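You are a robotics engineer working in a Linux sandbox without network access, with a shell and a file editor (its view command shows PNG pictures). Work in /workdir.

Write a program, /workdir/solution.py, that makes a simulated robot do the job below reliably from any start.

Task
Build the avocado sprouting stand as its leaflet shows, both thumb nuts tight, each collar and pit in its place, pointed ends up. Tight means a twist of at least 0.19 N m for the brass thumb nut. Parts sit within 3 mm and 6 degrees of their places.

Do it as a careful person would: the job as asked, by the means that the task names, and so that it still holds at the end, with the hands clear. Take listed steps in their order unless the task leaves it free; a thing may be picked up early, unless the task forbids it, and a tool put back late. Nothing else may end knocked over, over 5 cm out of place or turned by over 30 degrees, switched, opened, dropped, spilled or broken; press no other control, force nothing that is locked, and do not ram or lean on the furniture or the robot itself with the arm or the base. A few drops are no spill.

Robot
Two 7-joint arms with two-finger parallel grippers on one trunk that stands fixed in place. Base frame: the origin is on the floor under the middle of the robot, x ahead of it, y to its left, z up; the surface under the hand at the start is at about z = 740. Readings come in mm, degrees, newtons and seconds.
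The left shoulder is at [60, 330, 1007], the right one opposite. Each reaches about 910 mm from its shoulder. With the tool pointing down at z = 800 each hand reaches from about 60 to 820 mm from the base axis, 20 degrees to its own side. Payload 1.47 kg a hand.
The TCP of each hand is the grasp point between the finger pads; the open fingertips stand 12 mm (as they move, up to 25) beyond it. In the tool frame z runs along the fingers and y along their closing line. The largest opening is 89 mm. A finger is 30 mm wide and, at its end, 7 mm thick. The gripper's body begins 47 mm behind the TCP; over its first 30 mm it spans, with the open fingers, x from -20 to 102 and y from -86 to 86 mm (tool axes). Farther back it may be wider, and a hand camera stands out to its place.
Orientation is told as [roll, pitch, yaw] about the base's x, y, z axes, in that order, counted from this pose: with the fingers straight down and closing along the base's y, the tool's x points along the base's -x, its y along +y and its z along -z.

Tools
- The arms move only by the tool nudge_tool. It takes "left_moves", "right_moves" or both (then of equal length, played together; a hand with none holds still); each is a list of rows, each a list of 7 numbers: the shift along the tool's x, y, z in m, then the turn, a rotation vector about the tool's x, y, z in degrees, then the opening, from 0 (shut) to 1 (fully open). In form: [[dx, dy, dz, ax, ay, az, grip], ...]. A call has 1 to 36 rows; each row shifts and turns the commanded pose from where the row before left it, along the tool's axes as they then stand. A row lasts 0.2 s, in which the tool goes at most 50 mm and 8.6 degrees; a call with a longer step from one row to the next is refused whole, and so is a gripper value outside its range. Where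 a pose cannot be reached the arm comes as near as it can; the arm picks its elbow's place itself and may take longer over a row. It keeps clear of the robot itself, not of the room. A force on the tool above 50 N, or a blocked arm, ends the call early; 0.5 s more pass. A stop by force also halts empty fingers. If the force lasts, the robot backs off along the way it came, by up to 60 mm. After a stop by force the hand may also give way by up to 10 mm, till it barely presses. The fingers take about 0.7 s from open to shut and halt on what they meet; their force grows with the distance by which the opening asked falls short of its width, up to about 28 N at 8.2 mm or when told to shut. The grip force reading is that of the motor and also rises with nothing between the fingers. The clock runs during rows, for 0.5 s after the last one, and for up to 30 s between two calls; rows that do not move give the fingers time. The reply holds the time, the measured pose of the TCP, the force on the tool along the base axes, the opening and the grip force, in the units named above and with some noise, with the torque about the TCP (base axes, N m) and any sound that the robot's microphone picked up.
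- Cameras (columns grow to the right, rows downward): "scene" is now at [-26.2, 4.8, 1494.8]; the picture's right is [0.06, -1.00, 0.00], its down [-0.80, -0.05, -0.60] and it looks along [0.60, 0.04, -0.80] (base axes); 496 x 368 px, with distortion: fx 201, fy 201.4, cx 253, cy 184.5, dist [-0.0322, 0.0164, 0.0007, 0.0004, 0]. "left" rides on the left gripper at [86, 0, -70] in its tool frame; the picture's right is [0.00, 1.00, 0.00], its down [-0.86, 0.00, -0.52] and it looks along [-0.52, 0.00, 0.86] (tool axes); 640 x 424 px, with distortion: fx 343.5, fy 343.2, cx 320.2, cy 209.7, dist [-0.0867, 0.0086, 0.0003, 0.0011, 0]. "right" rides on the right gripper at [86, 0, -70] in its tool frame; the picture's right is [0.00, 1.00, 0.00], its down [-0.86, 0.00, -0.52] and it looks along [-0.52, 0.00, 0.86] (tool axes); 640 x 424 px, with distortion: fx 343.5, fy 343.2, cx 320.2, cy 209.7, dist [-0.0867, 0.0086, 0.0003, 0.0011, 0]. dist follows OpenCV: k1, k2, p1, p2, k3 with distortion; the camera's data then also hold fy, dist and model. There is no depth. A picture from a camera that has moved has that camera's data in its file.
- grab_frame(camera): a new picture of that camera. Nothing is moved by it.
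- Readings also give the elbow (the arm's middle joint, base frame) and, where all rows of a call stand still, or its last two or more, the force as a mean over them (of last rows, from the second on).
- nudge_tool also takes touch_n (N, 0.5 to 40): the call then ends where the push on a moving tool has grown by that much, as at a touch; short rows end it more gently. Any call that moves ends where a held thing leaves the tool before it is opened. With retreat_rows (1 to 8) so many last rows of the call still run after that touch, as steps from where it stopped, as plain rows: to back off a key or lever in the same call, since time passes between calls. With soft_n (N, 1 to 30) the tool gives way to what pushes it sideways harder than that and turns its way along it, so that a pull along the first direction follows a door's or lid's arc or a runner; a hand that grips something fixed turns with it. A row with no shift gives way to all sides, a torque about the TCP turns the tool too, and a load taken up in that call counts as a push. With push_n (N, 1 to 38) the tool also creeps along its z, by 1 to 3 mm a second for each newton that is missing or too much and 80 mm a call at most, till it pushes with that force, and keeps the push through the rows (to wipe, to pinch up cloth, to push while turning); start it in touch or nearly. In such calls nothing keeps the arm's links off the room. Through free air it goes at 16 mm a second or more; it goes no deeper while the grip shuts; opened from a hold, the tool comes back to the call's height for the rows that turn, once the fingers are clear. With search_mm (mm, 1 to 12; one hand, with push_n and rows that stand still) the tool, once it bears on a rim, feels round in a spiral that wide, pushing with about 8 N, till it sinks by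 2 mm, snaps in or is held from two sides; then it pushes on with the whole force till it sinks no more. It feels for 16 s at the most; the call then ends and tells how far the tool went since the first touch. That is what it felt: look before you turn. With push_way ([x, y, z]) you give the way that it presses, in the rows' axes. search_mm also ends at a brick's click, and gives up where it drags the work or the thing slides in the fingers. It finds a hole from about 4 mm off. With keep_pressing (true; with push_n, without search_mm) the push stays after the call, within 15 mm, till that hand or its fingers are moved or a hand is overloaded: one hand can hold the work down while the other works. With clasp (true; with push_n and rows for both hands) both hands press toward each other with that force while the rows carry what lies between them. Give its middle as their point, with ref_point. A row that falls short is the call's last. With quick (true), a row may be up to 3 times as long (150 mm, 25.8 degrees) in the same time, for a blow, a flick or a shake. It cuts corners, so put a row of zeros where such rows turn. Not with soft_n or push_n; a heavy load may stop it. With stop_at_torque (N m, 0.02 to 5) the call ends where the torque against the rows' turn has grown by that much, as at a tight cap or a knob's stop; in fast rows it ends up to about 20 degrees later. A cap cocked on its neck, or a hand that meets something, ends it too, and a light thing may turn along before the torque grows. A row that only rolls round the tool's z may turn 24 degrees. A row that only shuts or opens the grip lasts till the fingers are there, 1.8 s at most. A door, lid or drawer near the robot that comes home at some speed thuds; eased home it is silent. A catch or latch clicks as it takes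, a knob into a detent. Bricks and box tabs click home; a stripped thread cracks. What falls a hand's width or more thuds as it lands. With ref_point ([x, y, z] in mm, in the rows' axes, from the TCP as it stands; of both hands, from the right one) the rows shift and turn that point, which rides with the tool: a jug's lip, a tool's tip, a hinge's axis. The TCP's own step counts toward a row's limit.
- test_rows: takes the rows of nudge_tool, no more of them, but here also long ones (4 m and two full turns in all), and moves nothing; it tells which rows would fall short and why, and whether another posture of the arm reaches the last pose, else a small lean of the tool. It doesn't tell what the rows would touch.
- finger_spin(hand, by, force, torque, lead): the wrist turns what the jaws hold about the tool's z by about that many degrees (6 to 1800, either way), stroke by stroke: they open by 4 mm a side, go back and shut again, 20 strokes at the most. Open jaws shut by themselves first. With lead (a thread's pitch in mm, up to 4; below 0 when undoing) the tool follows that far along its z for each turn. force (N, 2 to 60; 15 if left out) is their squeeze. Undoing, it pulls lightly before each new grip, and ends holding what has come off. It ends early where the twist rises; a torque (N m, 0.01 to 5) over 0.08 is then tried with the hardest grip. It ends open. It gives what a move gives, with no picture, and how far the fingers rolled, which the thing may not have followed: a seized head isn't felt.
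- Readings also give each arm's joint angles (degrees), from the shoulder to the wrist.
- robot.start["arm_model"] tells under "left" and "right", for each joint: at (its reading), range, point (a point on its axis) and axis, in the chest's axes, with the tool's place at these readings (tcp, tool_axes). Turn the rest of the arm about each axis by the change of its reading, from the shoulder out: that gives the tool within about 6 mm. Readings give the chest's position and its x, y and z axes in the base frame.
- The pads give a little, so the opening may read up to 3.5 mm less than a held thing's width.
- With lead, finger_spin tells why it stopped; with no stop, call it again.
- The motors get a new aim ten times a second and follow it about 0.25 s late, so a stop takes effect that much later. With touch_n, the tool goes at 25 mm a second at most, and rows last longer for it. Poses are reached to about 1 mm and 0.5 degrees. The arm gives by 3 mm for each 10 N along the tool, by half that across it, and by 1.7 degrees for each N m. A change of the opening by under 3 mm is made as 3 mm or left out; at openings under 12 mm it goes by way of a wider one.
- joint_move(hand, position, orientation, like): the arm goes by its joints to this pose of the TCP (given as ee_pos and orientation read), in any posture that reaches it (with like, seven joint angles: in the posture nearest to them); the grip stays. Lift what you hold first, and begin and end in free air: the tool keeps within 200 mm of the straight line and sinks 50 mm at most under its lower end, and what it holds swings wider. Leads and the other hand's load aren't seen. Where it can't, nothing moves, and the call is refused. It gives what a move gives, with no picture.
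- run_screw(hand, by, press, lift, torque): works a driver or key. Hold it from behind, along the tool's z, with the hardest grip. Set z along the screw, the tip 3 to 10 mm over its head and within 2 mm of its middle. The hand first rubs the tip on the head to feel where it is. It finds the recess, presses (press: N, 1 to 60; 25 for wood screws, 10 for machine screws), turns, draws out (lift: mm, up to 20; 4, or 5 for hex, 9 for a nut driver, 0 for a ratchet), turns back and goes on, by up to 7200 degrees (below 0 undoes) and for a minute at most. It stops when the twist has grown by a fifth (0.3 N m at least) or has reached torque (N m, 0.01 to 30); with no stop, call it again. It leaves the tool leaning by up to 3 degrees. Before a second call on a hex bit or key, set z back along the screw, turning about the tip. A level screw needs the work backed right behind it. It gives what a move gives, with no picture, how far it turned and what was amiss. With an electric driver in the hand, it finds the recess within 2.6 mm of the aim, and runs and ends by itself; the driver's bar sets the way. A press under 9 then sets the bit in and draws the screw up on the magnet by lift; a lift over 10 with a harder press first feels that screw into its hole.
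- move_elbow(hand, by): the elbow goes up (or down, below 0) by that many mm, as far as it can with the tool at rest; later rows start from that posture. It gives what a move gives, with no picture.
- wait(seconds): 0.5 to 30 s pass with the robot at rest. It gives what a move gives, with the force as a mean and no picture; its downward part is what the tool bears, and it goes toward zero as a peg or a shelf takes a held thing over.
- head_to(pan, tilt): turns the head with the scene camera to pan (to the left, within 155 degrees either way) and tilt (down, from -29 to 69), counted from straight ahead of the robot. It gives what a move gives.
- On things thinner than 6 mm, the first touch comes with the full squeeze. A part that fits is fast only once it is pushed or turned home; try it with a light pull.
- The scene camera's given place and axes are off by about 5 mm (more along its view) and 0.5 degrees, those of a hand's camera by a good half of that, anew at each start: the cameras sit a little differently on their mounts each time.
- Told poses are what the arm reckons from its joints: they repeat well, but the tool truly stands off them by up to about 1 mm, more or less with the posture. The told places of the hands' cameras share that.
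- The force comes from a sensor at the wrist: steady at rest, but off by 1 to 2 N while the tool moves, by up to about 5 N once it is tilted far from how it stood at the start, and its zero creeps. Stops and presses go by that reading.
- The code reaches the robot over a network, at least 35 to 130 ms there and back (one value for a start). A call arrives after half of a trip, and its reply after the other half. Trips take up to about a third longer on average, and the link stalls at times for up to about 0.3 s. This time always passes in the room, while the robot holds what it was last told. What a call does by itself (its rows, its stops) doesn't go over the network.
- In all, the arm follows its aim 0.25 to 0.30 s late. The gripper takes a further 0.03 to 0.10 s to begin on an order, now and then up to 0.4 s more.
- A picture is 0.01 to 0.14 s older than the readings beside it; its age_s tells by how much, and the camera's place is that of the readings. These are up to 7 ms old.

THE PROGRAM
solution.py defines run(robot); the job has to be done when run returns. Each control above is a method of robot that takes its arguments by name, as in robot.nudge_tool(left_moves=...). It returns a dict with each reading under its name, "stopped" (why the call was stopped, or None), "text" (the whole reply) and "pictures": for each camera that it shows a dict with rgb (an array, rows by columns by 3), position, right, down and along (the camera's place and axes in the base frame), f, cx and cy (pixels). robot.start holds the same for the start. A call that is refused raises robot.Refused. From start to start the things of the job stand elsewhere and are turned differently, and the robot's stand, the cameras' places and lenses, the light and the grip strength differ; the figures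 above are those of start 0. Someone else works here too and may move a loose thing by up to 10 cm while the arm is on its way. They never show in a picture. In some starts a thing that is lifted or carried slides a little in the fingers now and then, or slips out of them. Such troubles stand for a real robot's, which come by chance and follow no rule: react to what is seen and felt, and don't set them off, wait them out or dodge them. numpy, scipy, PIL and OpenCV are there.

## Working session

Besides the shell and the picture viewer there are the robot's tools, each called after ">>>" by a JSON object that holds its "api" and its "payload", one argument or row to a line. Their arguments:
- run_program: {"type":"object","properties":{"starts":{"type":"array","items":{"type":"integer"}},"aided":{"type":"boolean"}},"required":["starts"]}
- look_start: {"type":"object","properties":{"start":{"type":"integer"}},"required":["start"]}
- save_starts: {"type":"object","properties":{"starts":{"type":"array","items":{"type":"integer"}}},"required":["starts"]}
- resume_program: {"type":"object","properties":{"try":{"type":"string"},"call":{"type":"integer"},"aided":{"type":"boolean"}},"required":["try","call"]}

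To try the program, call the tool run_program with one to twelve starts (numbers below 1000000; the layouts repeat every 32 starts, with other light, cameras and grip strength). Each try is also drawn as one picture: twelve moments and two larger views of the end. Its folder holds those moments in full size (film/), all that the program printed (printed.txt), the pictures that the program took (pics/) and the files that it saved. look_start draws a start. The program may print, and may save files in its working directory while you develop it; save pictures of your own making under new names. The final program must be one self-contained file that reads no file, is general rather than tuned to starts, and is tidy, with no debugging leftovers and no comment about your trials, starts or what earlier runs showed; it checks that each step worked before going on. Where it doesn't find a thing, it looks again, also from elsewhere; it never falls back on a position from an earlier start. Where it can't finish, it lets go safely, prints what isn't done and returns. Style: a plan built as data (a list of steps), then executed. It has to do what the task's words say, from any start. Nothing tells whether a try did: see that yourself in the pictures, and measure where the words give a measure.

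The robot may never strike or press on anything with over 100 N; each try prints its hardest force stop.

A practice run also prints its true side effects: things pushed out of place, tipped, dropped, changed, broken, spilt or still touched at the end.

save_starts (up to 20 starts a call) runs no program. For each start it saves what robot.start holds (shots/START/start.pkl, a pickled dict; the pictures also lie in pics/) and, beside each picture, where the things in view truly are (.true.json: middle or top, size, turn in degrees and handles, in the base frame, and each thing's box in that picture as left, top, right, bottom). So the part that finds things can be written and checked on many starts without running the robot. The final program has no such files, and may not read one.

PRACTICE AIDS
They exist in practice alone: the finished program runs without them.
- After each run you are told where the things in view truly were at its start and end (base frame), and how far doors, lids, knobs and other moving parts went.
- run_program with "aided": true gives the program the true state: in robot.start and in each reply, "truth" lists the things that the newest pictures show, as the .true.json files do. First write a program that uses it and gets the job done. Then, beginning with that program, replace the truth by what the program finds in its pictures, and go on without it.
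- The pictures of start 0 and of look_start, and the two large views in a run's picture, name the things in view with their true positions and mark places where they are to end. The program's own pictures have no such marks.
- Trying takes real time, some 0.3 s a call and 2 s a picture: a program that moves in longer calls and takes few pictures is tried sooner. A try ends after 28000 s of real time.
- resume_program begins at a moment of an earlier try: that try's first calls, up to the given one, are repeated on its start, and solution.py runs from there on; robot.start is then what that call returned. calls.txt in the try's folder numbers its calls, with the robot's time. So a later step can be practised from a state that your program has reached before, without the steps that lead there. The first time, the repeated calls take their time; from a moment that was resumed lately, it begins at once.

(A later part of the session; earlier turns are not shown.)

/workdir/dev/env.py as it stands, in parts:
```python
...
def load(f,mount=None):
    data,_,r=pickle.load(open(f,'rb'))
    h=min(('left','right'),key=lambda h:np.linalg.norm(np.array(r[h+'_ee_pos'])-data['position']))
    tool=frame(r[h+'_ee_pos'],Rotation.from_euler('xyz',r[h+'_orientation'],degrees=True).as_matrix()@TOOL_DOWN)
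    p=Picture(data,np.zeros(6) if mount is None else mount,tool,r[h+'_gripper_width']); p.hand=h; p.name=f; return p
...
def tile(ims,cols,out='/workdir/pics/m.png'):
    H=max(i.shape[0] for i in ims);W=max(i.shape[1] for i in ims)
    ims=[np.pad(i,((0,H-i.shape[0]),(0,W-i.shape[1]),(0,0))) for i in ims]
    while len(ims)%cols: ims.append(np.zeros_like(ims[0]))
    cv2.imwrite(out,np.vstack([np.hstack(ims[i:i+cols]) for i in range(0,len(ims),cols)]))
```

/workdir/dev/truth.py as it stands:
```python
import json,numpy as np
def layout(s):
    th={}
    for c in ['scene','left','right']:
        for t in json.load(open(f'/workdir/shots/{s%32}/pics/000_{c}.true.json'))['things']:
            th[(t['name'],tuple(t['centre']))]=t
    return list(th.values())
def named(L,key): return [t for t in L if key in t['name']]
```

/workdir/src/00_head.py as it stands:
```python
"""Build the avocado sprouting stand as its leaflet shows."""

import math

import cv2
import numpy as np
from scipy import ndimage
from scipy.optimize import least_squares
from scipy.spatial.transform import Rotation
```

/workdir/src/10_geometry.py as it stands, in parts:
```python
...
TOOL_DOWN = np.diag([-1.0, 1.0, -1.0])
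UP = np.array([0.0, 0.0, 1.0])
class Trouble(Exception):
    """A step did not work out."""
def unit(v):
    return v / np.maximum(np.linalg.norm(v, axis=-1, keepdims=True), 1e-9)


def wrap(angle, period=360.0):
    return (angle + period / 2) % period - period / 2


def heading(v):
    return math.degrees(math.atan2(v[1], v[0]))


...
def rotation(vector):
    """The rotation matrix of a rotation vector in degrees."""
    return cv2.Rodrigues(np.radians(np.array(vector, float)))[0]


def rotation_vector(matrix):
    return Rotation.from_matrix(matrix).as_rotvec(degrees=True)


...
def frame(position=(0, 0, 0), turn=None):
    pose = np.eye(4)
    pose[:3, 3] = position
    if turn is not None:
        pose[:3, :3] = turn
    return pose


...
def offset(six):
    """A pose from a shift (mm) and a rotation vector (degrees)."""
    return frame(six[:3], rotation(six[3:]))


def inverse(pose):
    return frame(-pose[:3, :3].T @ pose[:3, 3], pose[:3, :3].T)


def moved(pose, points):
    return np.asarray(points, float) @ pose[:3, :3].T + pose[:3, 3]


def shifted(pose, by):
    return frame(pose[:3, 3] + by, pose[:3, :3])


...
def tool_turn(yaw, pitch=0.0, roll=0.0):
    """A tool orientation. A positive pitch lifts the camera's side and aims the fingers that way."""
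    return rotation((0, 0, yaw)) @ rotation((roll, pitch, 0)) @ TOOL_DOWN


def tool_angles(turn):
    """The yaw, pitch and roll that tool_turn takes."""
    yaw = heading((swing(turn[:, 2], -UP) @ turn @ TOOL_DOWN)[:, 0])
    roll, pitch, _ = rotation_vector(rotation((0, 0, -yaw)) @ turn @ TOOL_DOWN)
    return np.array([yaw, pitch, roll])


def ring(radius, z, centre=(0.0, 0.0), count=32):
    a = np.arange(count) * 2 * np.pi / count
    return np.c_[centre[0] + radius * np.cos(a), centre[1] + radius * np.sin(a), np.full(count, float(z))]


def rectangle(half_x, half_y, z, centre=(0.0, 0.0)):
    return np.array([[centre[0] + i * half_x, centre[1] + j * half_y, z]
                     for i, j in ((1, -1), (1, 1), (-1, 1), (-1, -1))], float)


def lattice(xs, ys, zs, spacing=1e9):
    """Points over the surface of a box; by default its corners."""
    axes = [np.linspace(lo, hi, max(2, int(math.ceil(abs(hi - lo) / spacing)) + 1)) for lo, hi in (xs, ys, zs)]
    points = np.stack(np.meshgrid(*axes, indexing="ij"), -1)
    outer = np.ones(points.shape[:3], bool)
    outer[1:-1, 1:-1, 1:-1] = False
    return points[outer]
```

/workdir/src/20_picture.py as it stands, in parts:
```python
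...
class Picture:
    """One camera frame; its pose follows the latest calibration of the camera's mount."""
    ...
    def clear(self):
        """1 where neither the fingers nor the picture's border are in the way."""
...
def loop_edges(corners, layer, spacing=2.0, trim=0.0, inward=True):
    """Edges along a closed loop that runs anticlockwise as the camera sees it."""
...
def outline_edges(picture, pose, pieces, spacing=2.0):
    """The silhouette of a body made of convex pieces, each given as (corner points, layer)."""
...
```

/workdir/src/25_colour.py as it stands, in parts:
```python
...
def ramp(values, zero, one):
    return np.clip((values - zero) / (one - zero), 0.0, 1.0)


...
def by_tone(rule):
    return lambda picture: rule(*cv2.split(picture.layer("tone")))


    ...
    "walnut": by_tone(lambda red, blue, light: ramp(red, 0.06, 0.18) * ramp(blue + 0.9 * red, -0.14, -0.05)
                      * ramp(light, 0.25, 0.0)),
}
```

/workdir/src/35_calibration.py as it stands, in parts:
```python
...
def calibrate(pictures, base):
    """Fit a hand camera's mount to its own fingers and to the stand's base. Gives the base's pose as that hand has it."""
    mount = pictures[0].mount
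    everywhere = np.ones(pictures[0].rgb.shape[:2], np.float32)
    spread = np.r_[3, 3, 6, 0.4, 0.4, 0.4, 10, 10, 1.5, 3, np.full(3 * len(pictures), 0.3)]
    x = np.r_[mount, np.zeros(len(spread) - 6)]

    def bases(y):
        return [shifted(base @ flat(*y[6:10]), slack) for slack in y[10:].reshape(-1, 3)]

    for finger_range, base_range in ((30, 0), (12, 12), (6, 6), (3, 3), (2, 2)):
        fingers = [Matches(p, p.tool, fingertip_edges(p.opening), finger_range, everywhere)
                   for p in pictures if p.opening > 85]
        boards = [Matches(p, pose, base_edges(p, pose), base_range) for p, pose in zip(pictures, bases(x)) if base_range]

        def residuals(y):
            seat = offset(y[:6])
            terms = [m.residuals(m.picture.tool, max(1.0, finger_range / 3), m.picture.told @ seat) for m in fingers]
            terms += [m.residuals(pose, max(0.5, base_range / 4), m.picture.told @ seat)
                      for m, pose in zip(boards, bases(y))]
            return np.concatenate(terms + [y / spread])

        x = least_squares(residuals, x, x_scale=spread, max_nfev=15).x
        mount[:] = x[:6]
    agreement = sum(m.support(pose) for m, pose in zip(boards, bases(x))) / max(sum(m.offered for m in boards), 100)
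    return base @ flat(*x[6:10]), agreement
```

View /workdir/pics/m.png

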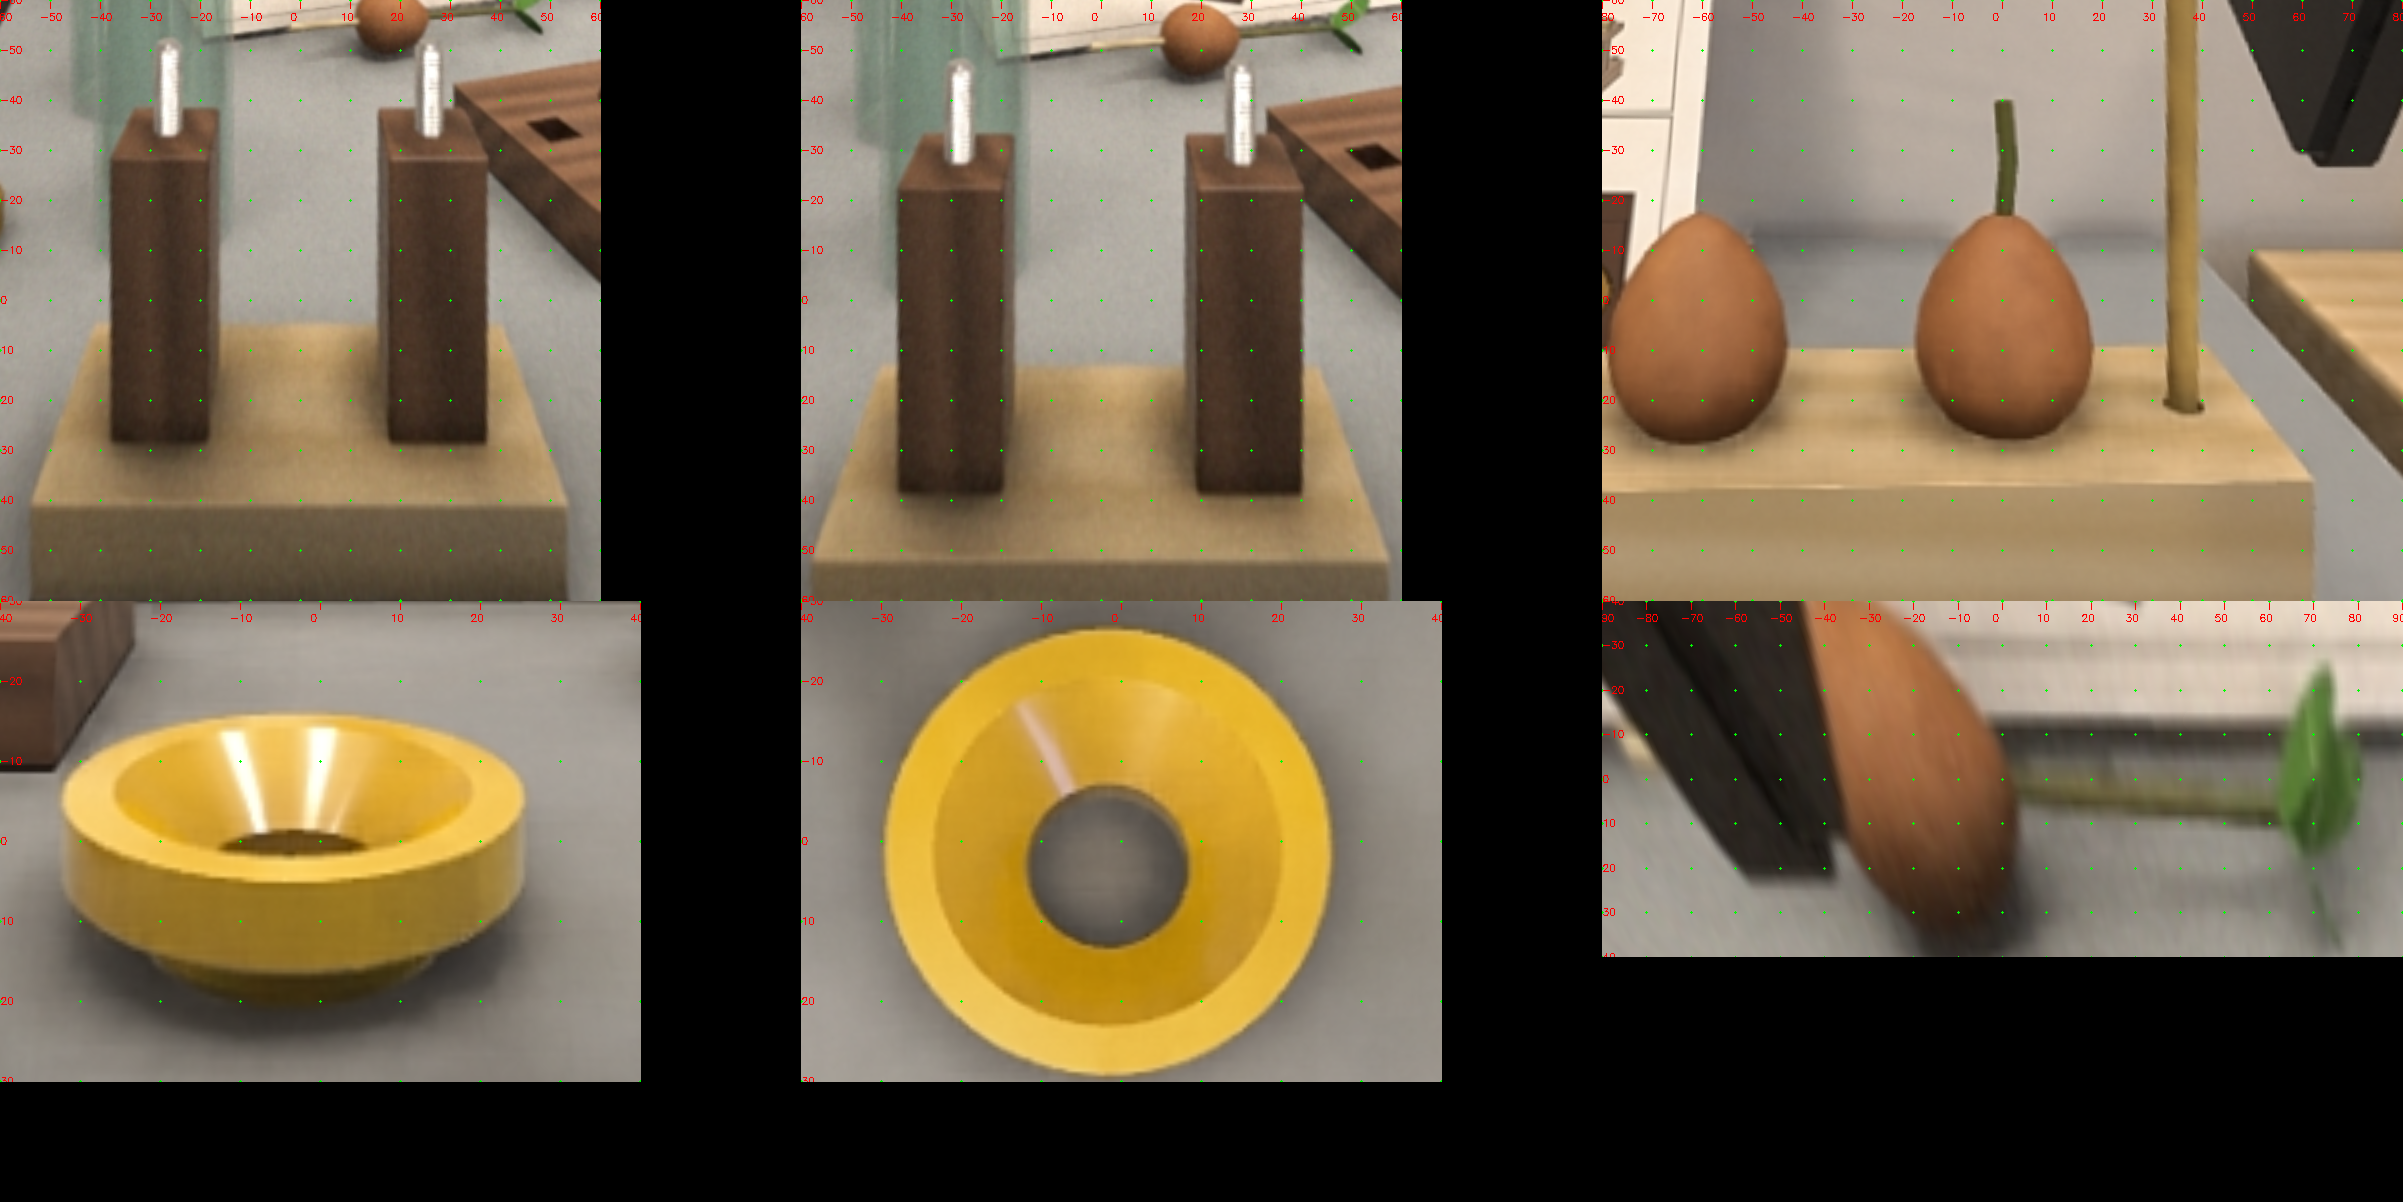

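```bash
cd /workdir
cat > src/05_sizes.py <<'E'
# ---------------------------------------------------------------- sizes (mm)
# Each part's frame stands at the middle of its foot, with z along its height.

TABLE = 740.0
BASE_HEIGHT = 22.0
POST_X = 130.0
VASE_X = 78.0
STAKE_SPOT = (39.0, 21.0)
TENON = 16.0
POST_SHOULDER = 73.0
POST_HEIGHT = 92.0
RAIL_THICKNESS = 9.0
RAIL_Z = BASE_HEIGHT - TENON + POST_SHOULDER
RAIL_TOP = RAIL_Z + RAIL_THICKNESS
VASE_Z = 18.0
VASE_HEIGHT = 100.0
SPIGOT = 7.0
COLLAR_HEIGHT = 18.0
COLLAR_Z = VASE_Z + VASE_HEIGHT - SPIGOT
PIT_Z = COLLAR_Z + 7.0
PIT_BELLY = 17.0
PIT_PROFILE = ((0, 3), (1, 6.5), (3, 10.3), (6, 13.7), (10, 16.2), (14, 17.3), (17, 17.5), (21, 17.1), (26, 15.6),
               (31, 13.0), (36, 9.3), (40, 5.4), (43, 1.5))
STAKE_Z = 4.0
STAKE_LENGTH = 200.0

FULL_OPENING = 88.8
ARM_SPAN = 648.9
WRIST_BACK = 246.8
WRIST_ASIDE = 76.0
E
cat > src/30_models.py <<'E'
# ---------------------------------------------------------------- shapes


def finger_reach(opening):
    """How far the fingertips stand beyond the TCP; they swing forward on their links as they close."""
    return math.sqrt(55.0 ** 2 - (opening / 2 - 8.9) ** 2) - 30.0


def finger_pieces(opening, spacing=1e9):
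    """The fingers as convex pieces in the tool's frame."""
    tip, inner = finger_reach(opening) - 1.5, opening / 2
    pieces = [lattice((-15, 15), (inner, inner + 7), (tip - 38, tip), spacing),
              lattice((-12, 12), (inner + 7, inner + 13), (tip - 40, tip - 10), spacing),
              lattice((-15, 15), (inner + 3, inner + 20), (tip - 54, tip - 35), spacing),
              lattice((-10, 10), (inner + 16, inner + 34), (tip - 66, tip - 44), 2 * spacing),
              lattice((-9, 9), (inner + 30, inner + 46), (tip - 84, tip - 56), 2 * spacing)]
    return pieces + [p * (1, -1, 1) for p in pieces]


GRIPPER_BODY = np.vstack([lattice((-21, 28), (-52, 52), (-80, -47), 14), lattice((-38, 38), (-52, 52), (-160, -80), 25),
                          lattice((-58, -33), (-20, 20), (-120, -82), 14), lattice((74, 110), (-16, 16), (-100, -62), 14),
                          lattice((38, 74), (-6, 6), (-122, -92), 16)]
                         + [ring(46, z, count=12) for z in (-180, -210, -240, -270)])


@functools.lru_cache(maxsize=None)
def gripper_cloud(opening):
    return np.vstack(finger_pieces(opening, 8) + [GRIPPER_BODY])


def drum(radius, low, high):
    return np.vstack([ring(radius, low), ring(radius, high)])


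EGG = np.vstack([ring(radius, z, count=24) for z, radius in PIT_PROFILE])


class Kind:
    """What a sort of part looks like and how it is held.

    pieces: its convex pieces, each with the layer that shows it (or None).
    rims: loops on an upper face as (corners, layer, whether that layer is high inside).
    column: (radius, from, to) along its axis, for keeping clear of it.
    width: its width between the pads. low: the height on it that the fingers reach down to.
    """

    def __init__(self, pieces, column, width, low, rims=(), spacing=1.5):
        self.pieces, self.column, self.width, self.low = pieces, column, width, low
        self.rims, self.spacing = rims, spacing
        corners = np.vstack([points for points, _ in pieces])
        self.height = corners[:, 2].max()
        self.cloud = np.vstack([ring(radius, z, count=8) for radius, a, b in column for z in np.linspace(a, b, 4)]
                               or [lattice(*zip(corners.min(0), corners.max(0)), 15)])

    def edges(self, picture, pose):
        edges = outline_edges(picture, pose, self.pieces, self.spacing)
        eye = moved(inverse(pose), picture.eye)
        for corners, layer, inside in self.rims:
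            if eye[2] > corners[0, 2] + 15:
                edges.append(loop_edges(corners, layer, 1.0, 1.5 if len(corners) == 4 else 0.0, inside))
        return edges


def collar_kind(colour):
    return Kind([(drum(28, SPIGOT, COLLAR_HEIGHT), colour), (drum(19.5, 0, SPIGOT), None)],
                [(28, SPIGOT, COLLAR_HEIGHT), (19.5, 0, SPIGOT)], 56, 3.5)


def pit_kind(root, stem, leaves):
    column = [(14, 0, 8), (17.5, 8, 26), (12, 26, 43)]
    column += [(3, -root, 0), (3, 43, 43 + stem)] if stem else []
    column += [(leaves, 28 + stem, 43 + stem)] if leaves else []
    return Kind([(EGG, "pit")], column, 35, PIT_BELLY - 4)


BASE = Kind([(lattice((-147, 147), (-42, 42), (0, BASE_HEIGHT)), "warm")], [], 84, 3,
            [(rectangle(7.25, 7.25, BASE_HEIGHT, (x, 0)), "dark", True) for x in (-POST_X, POST_X)]
            + [(ring(3.5, BASE_HEIGHT, STAKE_SPOT, 16), "dark", True)], 3.0)
RAIL = Kind([(lattice((-145, 145), (-30, 30), (0, RAIL_THICKNESS)), "walnut")], [], 60, 1.5,
            [(ring(3.5, RAIL_THICKNESS, (x, 0), 16), "dark", True) for x in (-POST_X, POST_X)], 3.0)
POST = Kind([(lattice((-10, 10), (-10, 10), (TENON, POST_SHOULDER)), "walnut"),
             (lattice((-7, 7), (-7, 7), (0, TENON)), None), (drum(3, POST_SHOULDER, POST_HEIGHT), None)],
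            [(9, 0, TENON), (13, TENON, POST_SHOULDER), (4, POST_SHOULDER, POST_HEIGHT)], 20, 48)
NUT = Kind([(drum(12, 0, 16), "brass")], [(12, 0, 16)], 24, 3.5)
VASE = Kind([(drum(23, 0, VASE_HEIGHT), "glass")], [(23, 0, VASE_HEIGHT)], 46, 76, spacing=2.5)
STAKE = Kind([(drum(3, 0, STAKE_LENGTH), "bamboo")], [(4, 0, STAKE_LENGTH)], 6, 176, spacing=2.5)
COLLARS = {colour: collar_kind(colour) for colour in ("white", "teal", "yellow")}
PITS = {"bare": pit_kind(0, 0, 0), "sprouted": pit_kind(26, 22, 0), "leafy": pit_kind(40, 76, 22)}
E
sed -i 's/^import math$/import functools\nimport math/' src/00_head.py
sed -i 's/base_edges(p, pose)/BASE.edges(p, pose)/' src/35_calibration.py
python3 - <<'E'
s=open('/workdir/src/25_colour.py').read()
s=s.replace('''                      * ramp(light, 0.25, 0.0)),
''','''                      * ramp(light, 0.25, 0.0)),
    "pine": by_tone(lambda red, blue, light: ramp(blue + 0.9 * red, -0.06, -0.13) * ramp(blue, -0.62, -0.48)
                    * ramp(red, 0.3, 0.24) * ramp(red, 0.02, 0.08)),
    "brass": by_tone(lambda red, blue, light: ramp(blue, -0.35, -0.7) * ramp(red, -0.05, 0.03)),
    "yellow": by_tone(lambda red, blue, light: ramp(blue, -0.35, -0.65) * ramp(red, -0.05, 0.03)),
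    "teal": by_tone(lambda red, blue, light: ramp(red, -0.15, -0.42) * ramp(blue, -0.3, -0.15)),
    "white": by_tone(lambda red, blue, light: ramp(light, -0.05, 0.3) * ramp(np.hypot(red - 0.02, blue + 0.03), 0.17, 0.09)),
    "glass": by_tone(lambda red, blue, light: ramp(-red, 0.01, 0.1)),
    "pit": by_tone(lambda red, blue, light: ramp(red, 0.2, 0.34) * ramp(blue, -0.22, -0.34) * ramp(blue, -0.75, -0.6)),
    "green": by_tone(lambda red, blue, light: ramp(red, 0.02, -0.1) * ramp(blue, -0.15, -0.35)),
    "bamboo": by_tone(lambda red, blue, light: ramp(blue, -0.15, -0.5)),
''')
open('/workdir/src/25_colour.py','w').write(s)
E
cat > src/50_hand.py <<'E'
# ---------------------------------------------------------------- one arm


class Hand:
    """An arm with its gripper and camera."""

    def __init__(self, link, name, side):
        self.link, self.name, self.side = link, name, side
        self.shoulder = np.array([60.0, 330.0 * side, 1007.0])
        self.mount = np.zeros(6)
        self.seats = []
        self.aim = self.pose
        self.asked = FULL_OPENING
        self.part = None
        self.hold = None

    def reading(self, name):
        return self.link.reply[f"{self.name}_{name}"]

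    @property
    def pose(self):
        turn = Rotation.from_euler("xyz", self.reading("orientation"), degrees=True).as_matrix()
        return frame(self.reading("ee_pos"), turn @ TOOL_DOWN)

    @property
    def opening(self):
        return float(self.reading("gripper_width"))

    @property
    def force(self):
        return np.array(self.reading("ft_force"), float)

    def wrist(self, tool):
        flange = tool[:3, 3] - WRIST_BACK * tool[:3, 2]
        inward = unit((self.shoulder - flange) * (1, 1, 0))
        lean = tool[:3, 2] - UP
        return flange + WRIST_ASIDE * (inward - lean * (inward @ tool[:3, 2]) / max(1 - tool[2, 2], 0.1))

    def spare_reach(self, tool):
        return ARM_SPAN - float(np.linalg.norm(self.wrist(tool) - self.shoulder))

    def bearing(self, tool):
        return heading(tool[:3, 3] - WRIST_BACK * tool[:3, 2] - self.shoulder)

    def twist(self, tool):
        """About where the last joint stands at this pose; it ends near 175 degrees either way."""
        return wrap(tool_angles(tool[:3, :3])[0] - self.bearing(tool) - 180)

    def within_reach(self, tool, spare=8.0):
        """The pose, drawn toward the shoulder as far as the arm's length demands."""
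        for _ in range(4):
            lack = spare - self.spare_reach(tool)
            if lack <= 0.2:
                break
            tool = shifted(tool, 1.05 * lack * unit((self.shoulder - self.wrist(tool)) * (1, 1, 0)))
        return tool

    def line(self, start, end, stride=45.0, sweep=8.0):
        """Poses from start to end, turning the way that the last joint allows."""
        a, b = tool_angles(start[:3, :3]), tool_angles(end[:3, :3])
        around = self.twist(end) - self.twist(start) + wrap(self.bearing(end) - self.bearing(start))
        b[0] = a[0] + (wrap(b[0] - a[0]) if abs(wrap(b[0] - a[0])) < 20 else around)
        shift = end[:3, 3] - start[:3, 3]
        count = int(max(1, math.ceil(np.linalg.norm(shift) / stride), math.ceil(np.linalg.norm(b - a) / sweep)))
        return [frame(start[:3, 3] + shift * k, tool_turn(*(a + (b - a) * k))) for k in np.arange(1, count + 1) / count]

    def rows(self, path, start=None):
        rows, last = [], self.aim if start is None else start
        grip = float(np.clip(self.asked / FULL_OPENING, 0, 1))
        for pose in path:
            step = inverse(last) @ pose
            count = math.ceil(max(np.linalg.norm(step[:3, 3]) / 49, np.linalg.norm(rotation_vector(step[:3, :3])) / 8.5, 0.5))
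            for k in range(1, count + 1):
                nearer = pose if k == count else last @ frame(step[:3, 3] / (count - k + 1),
                                                              rotation(rotation_vector(step[:3, :3]) / (count - k + 1)))
                piece = inverse(last) @ nearer
                rows.append([*map(float, piece[:3, 3] / 1000), *map(float, rotation_vector(piece[:3, :3])), grip])
                last, step = nearer, inverse(nearer) @ pose
        return rows

    def play(self, path, **options):
        """Send the tool through the poses. Gives why it was stopped, or None."""
        rows = self.rows(path)
        for first in range(0, len(rows), 36):
            stopped = self.link.call("nudge_tool", **{f"{self.name}_moves": rows[first:first + 36]}, **options)["stopped"]
            if stopped:
                break
        miss = inverse(path[-1]) @ self.pose
        six = np.r_[miss[:3, 3], rotation_vector(miss[:3, :3])]
        if stopped or "push_n" in options or np.linalg.norm(six[:3]) > 5 or np.linalg.norm(six[3:]) > 2:
            self.aim = self.pose
        else:
            self.aim = path[-1] @ offset(0.4 * six)
        return stopped

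    def move(self, goal, stride=45.0, **options):
        return self.play(self.line(self.aim, goal, stride), **options)

    def set_opening(self, width):
        self.asked = float(np.clip(width, 0, FULL_OPENING))
        self.link.call("nudge_tool", **{f"{self.name}_moves": self.rows([self.aim] * 2)})

    def picture(self):
        data = self.link.robot.grab_frame(camera=self.name)["pictures"][self.name]
        picture = Picture(data, self.mount, self.pose, self.opening)
        seat = inverse(self.pose) @ picture.told
        self.seats.append(np.r_[seat[:3, 3], rotation_vector(seat[:3, :3])])
        picture.tool = picture.told @ inverse(offset(np.median(self.seats, 0)))
        return picture


class Link:
    """The robot, with its latest readings."""

    def __init__(self, robot):
        self.robot = robot
        self.reply = robot.start

    def call(self, control, **arguments):
        try:
            self.reply = getattr(self.robot, control)(**arguments)
        except self.robot.Refused as refusal:
            raise Trouble(f"{control} was refused: {refusal}") from refusal
        return self.reply
E
cat > dev/t_fit.py <<'E'
exec(open('/workdir/dev/env.py').read())
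cal=pickle.load(open('/workdir/dev/cal.pkl','rb'))
s=int(sys.argv[1]); d=f'/workdir/runs/008_start{s}'
ims=[]
for f in sys.argv[2:]:
    p=load(f'{d}/{f}.pkl',cal[s,f.split('_')[0]][0])
    a=np.dstack([p.layer('teal')+p.layer('glass')*.7,p.layer('pine')*.6+p.layer('green'),p.layer('walnut')*.5+p.layer('pit')]).clip(0,1)
    b=np.dstack([p.layer('white'),p.layer('white')*.5+p.layer('brass'),p.layer('white')*.5+p.layer('bamboo')]).clip(0,1)
    ims+=[p.rgb[:,:,::-1],(a*255*(.4+.6*p.clear[...,None])+30*(1-p.clear[...,None])).clip(0,255).astype(np.uint8),(b*255).astype(np.uint8)]
tile([cv2.resize(i,None,fx=.8,fy=.8,interpolation=cv2.INTER_AREA) for i in ims],3)
E
python3 dev/t_fit.py 42 left_midfar right_far right_near left_near
```

```text
(no output)
```

View /workdir/pics/m.png

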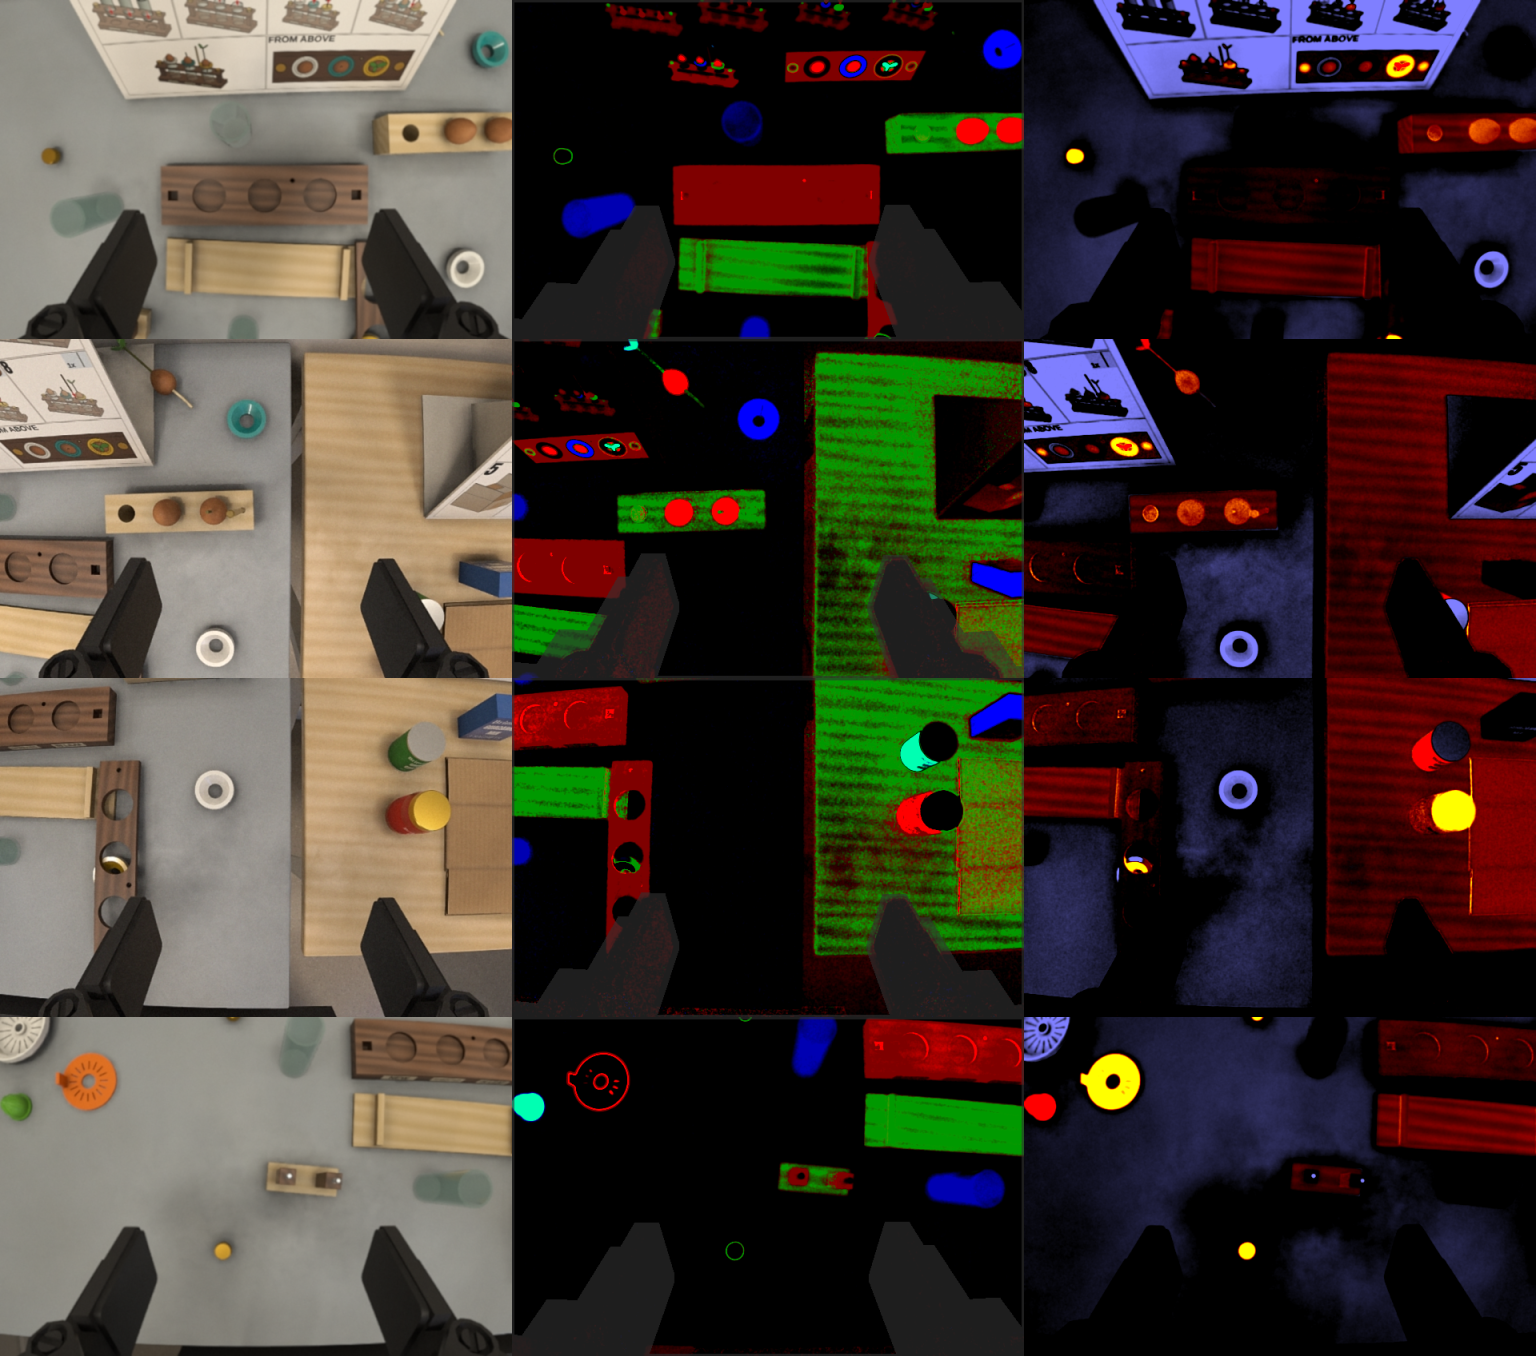

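```bash
cd /workdir && ls && wc -l src/* dev/*.py
```

```text
dev
pics
runs
shots
solution.py
src
start0
tools_summ.py
   10 src/00_head.py
   30 src/05_sizes.py
  111 src/10_geometry.py
  191 src/20_picture.py
   47 src/25_colour.py
   88 src/30_models.py
   43 src/35_calibration.py
  124 src/50_hand.py
   30 dev/basic.py
   30 dev/cam.py
   45 dev/collect.py
   23 dev/env.py
   15 dev/mont.py
   17 dev/t_cal.py
   31 dev/t_cal2.py
   12 dev/t_cal3.py
   29 dev/t_colour.py
   22 dev/t_fing.py
   23 dev/t_fing2.py
   10 dev/t_fit.py
   14 dev/t_meas.py
    8 dev/truth.py
  953 total
```

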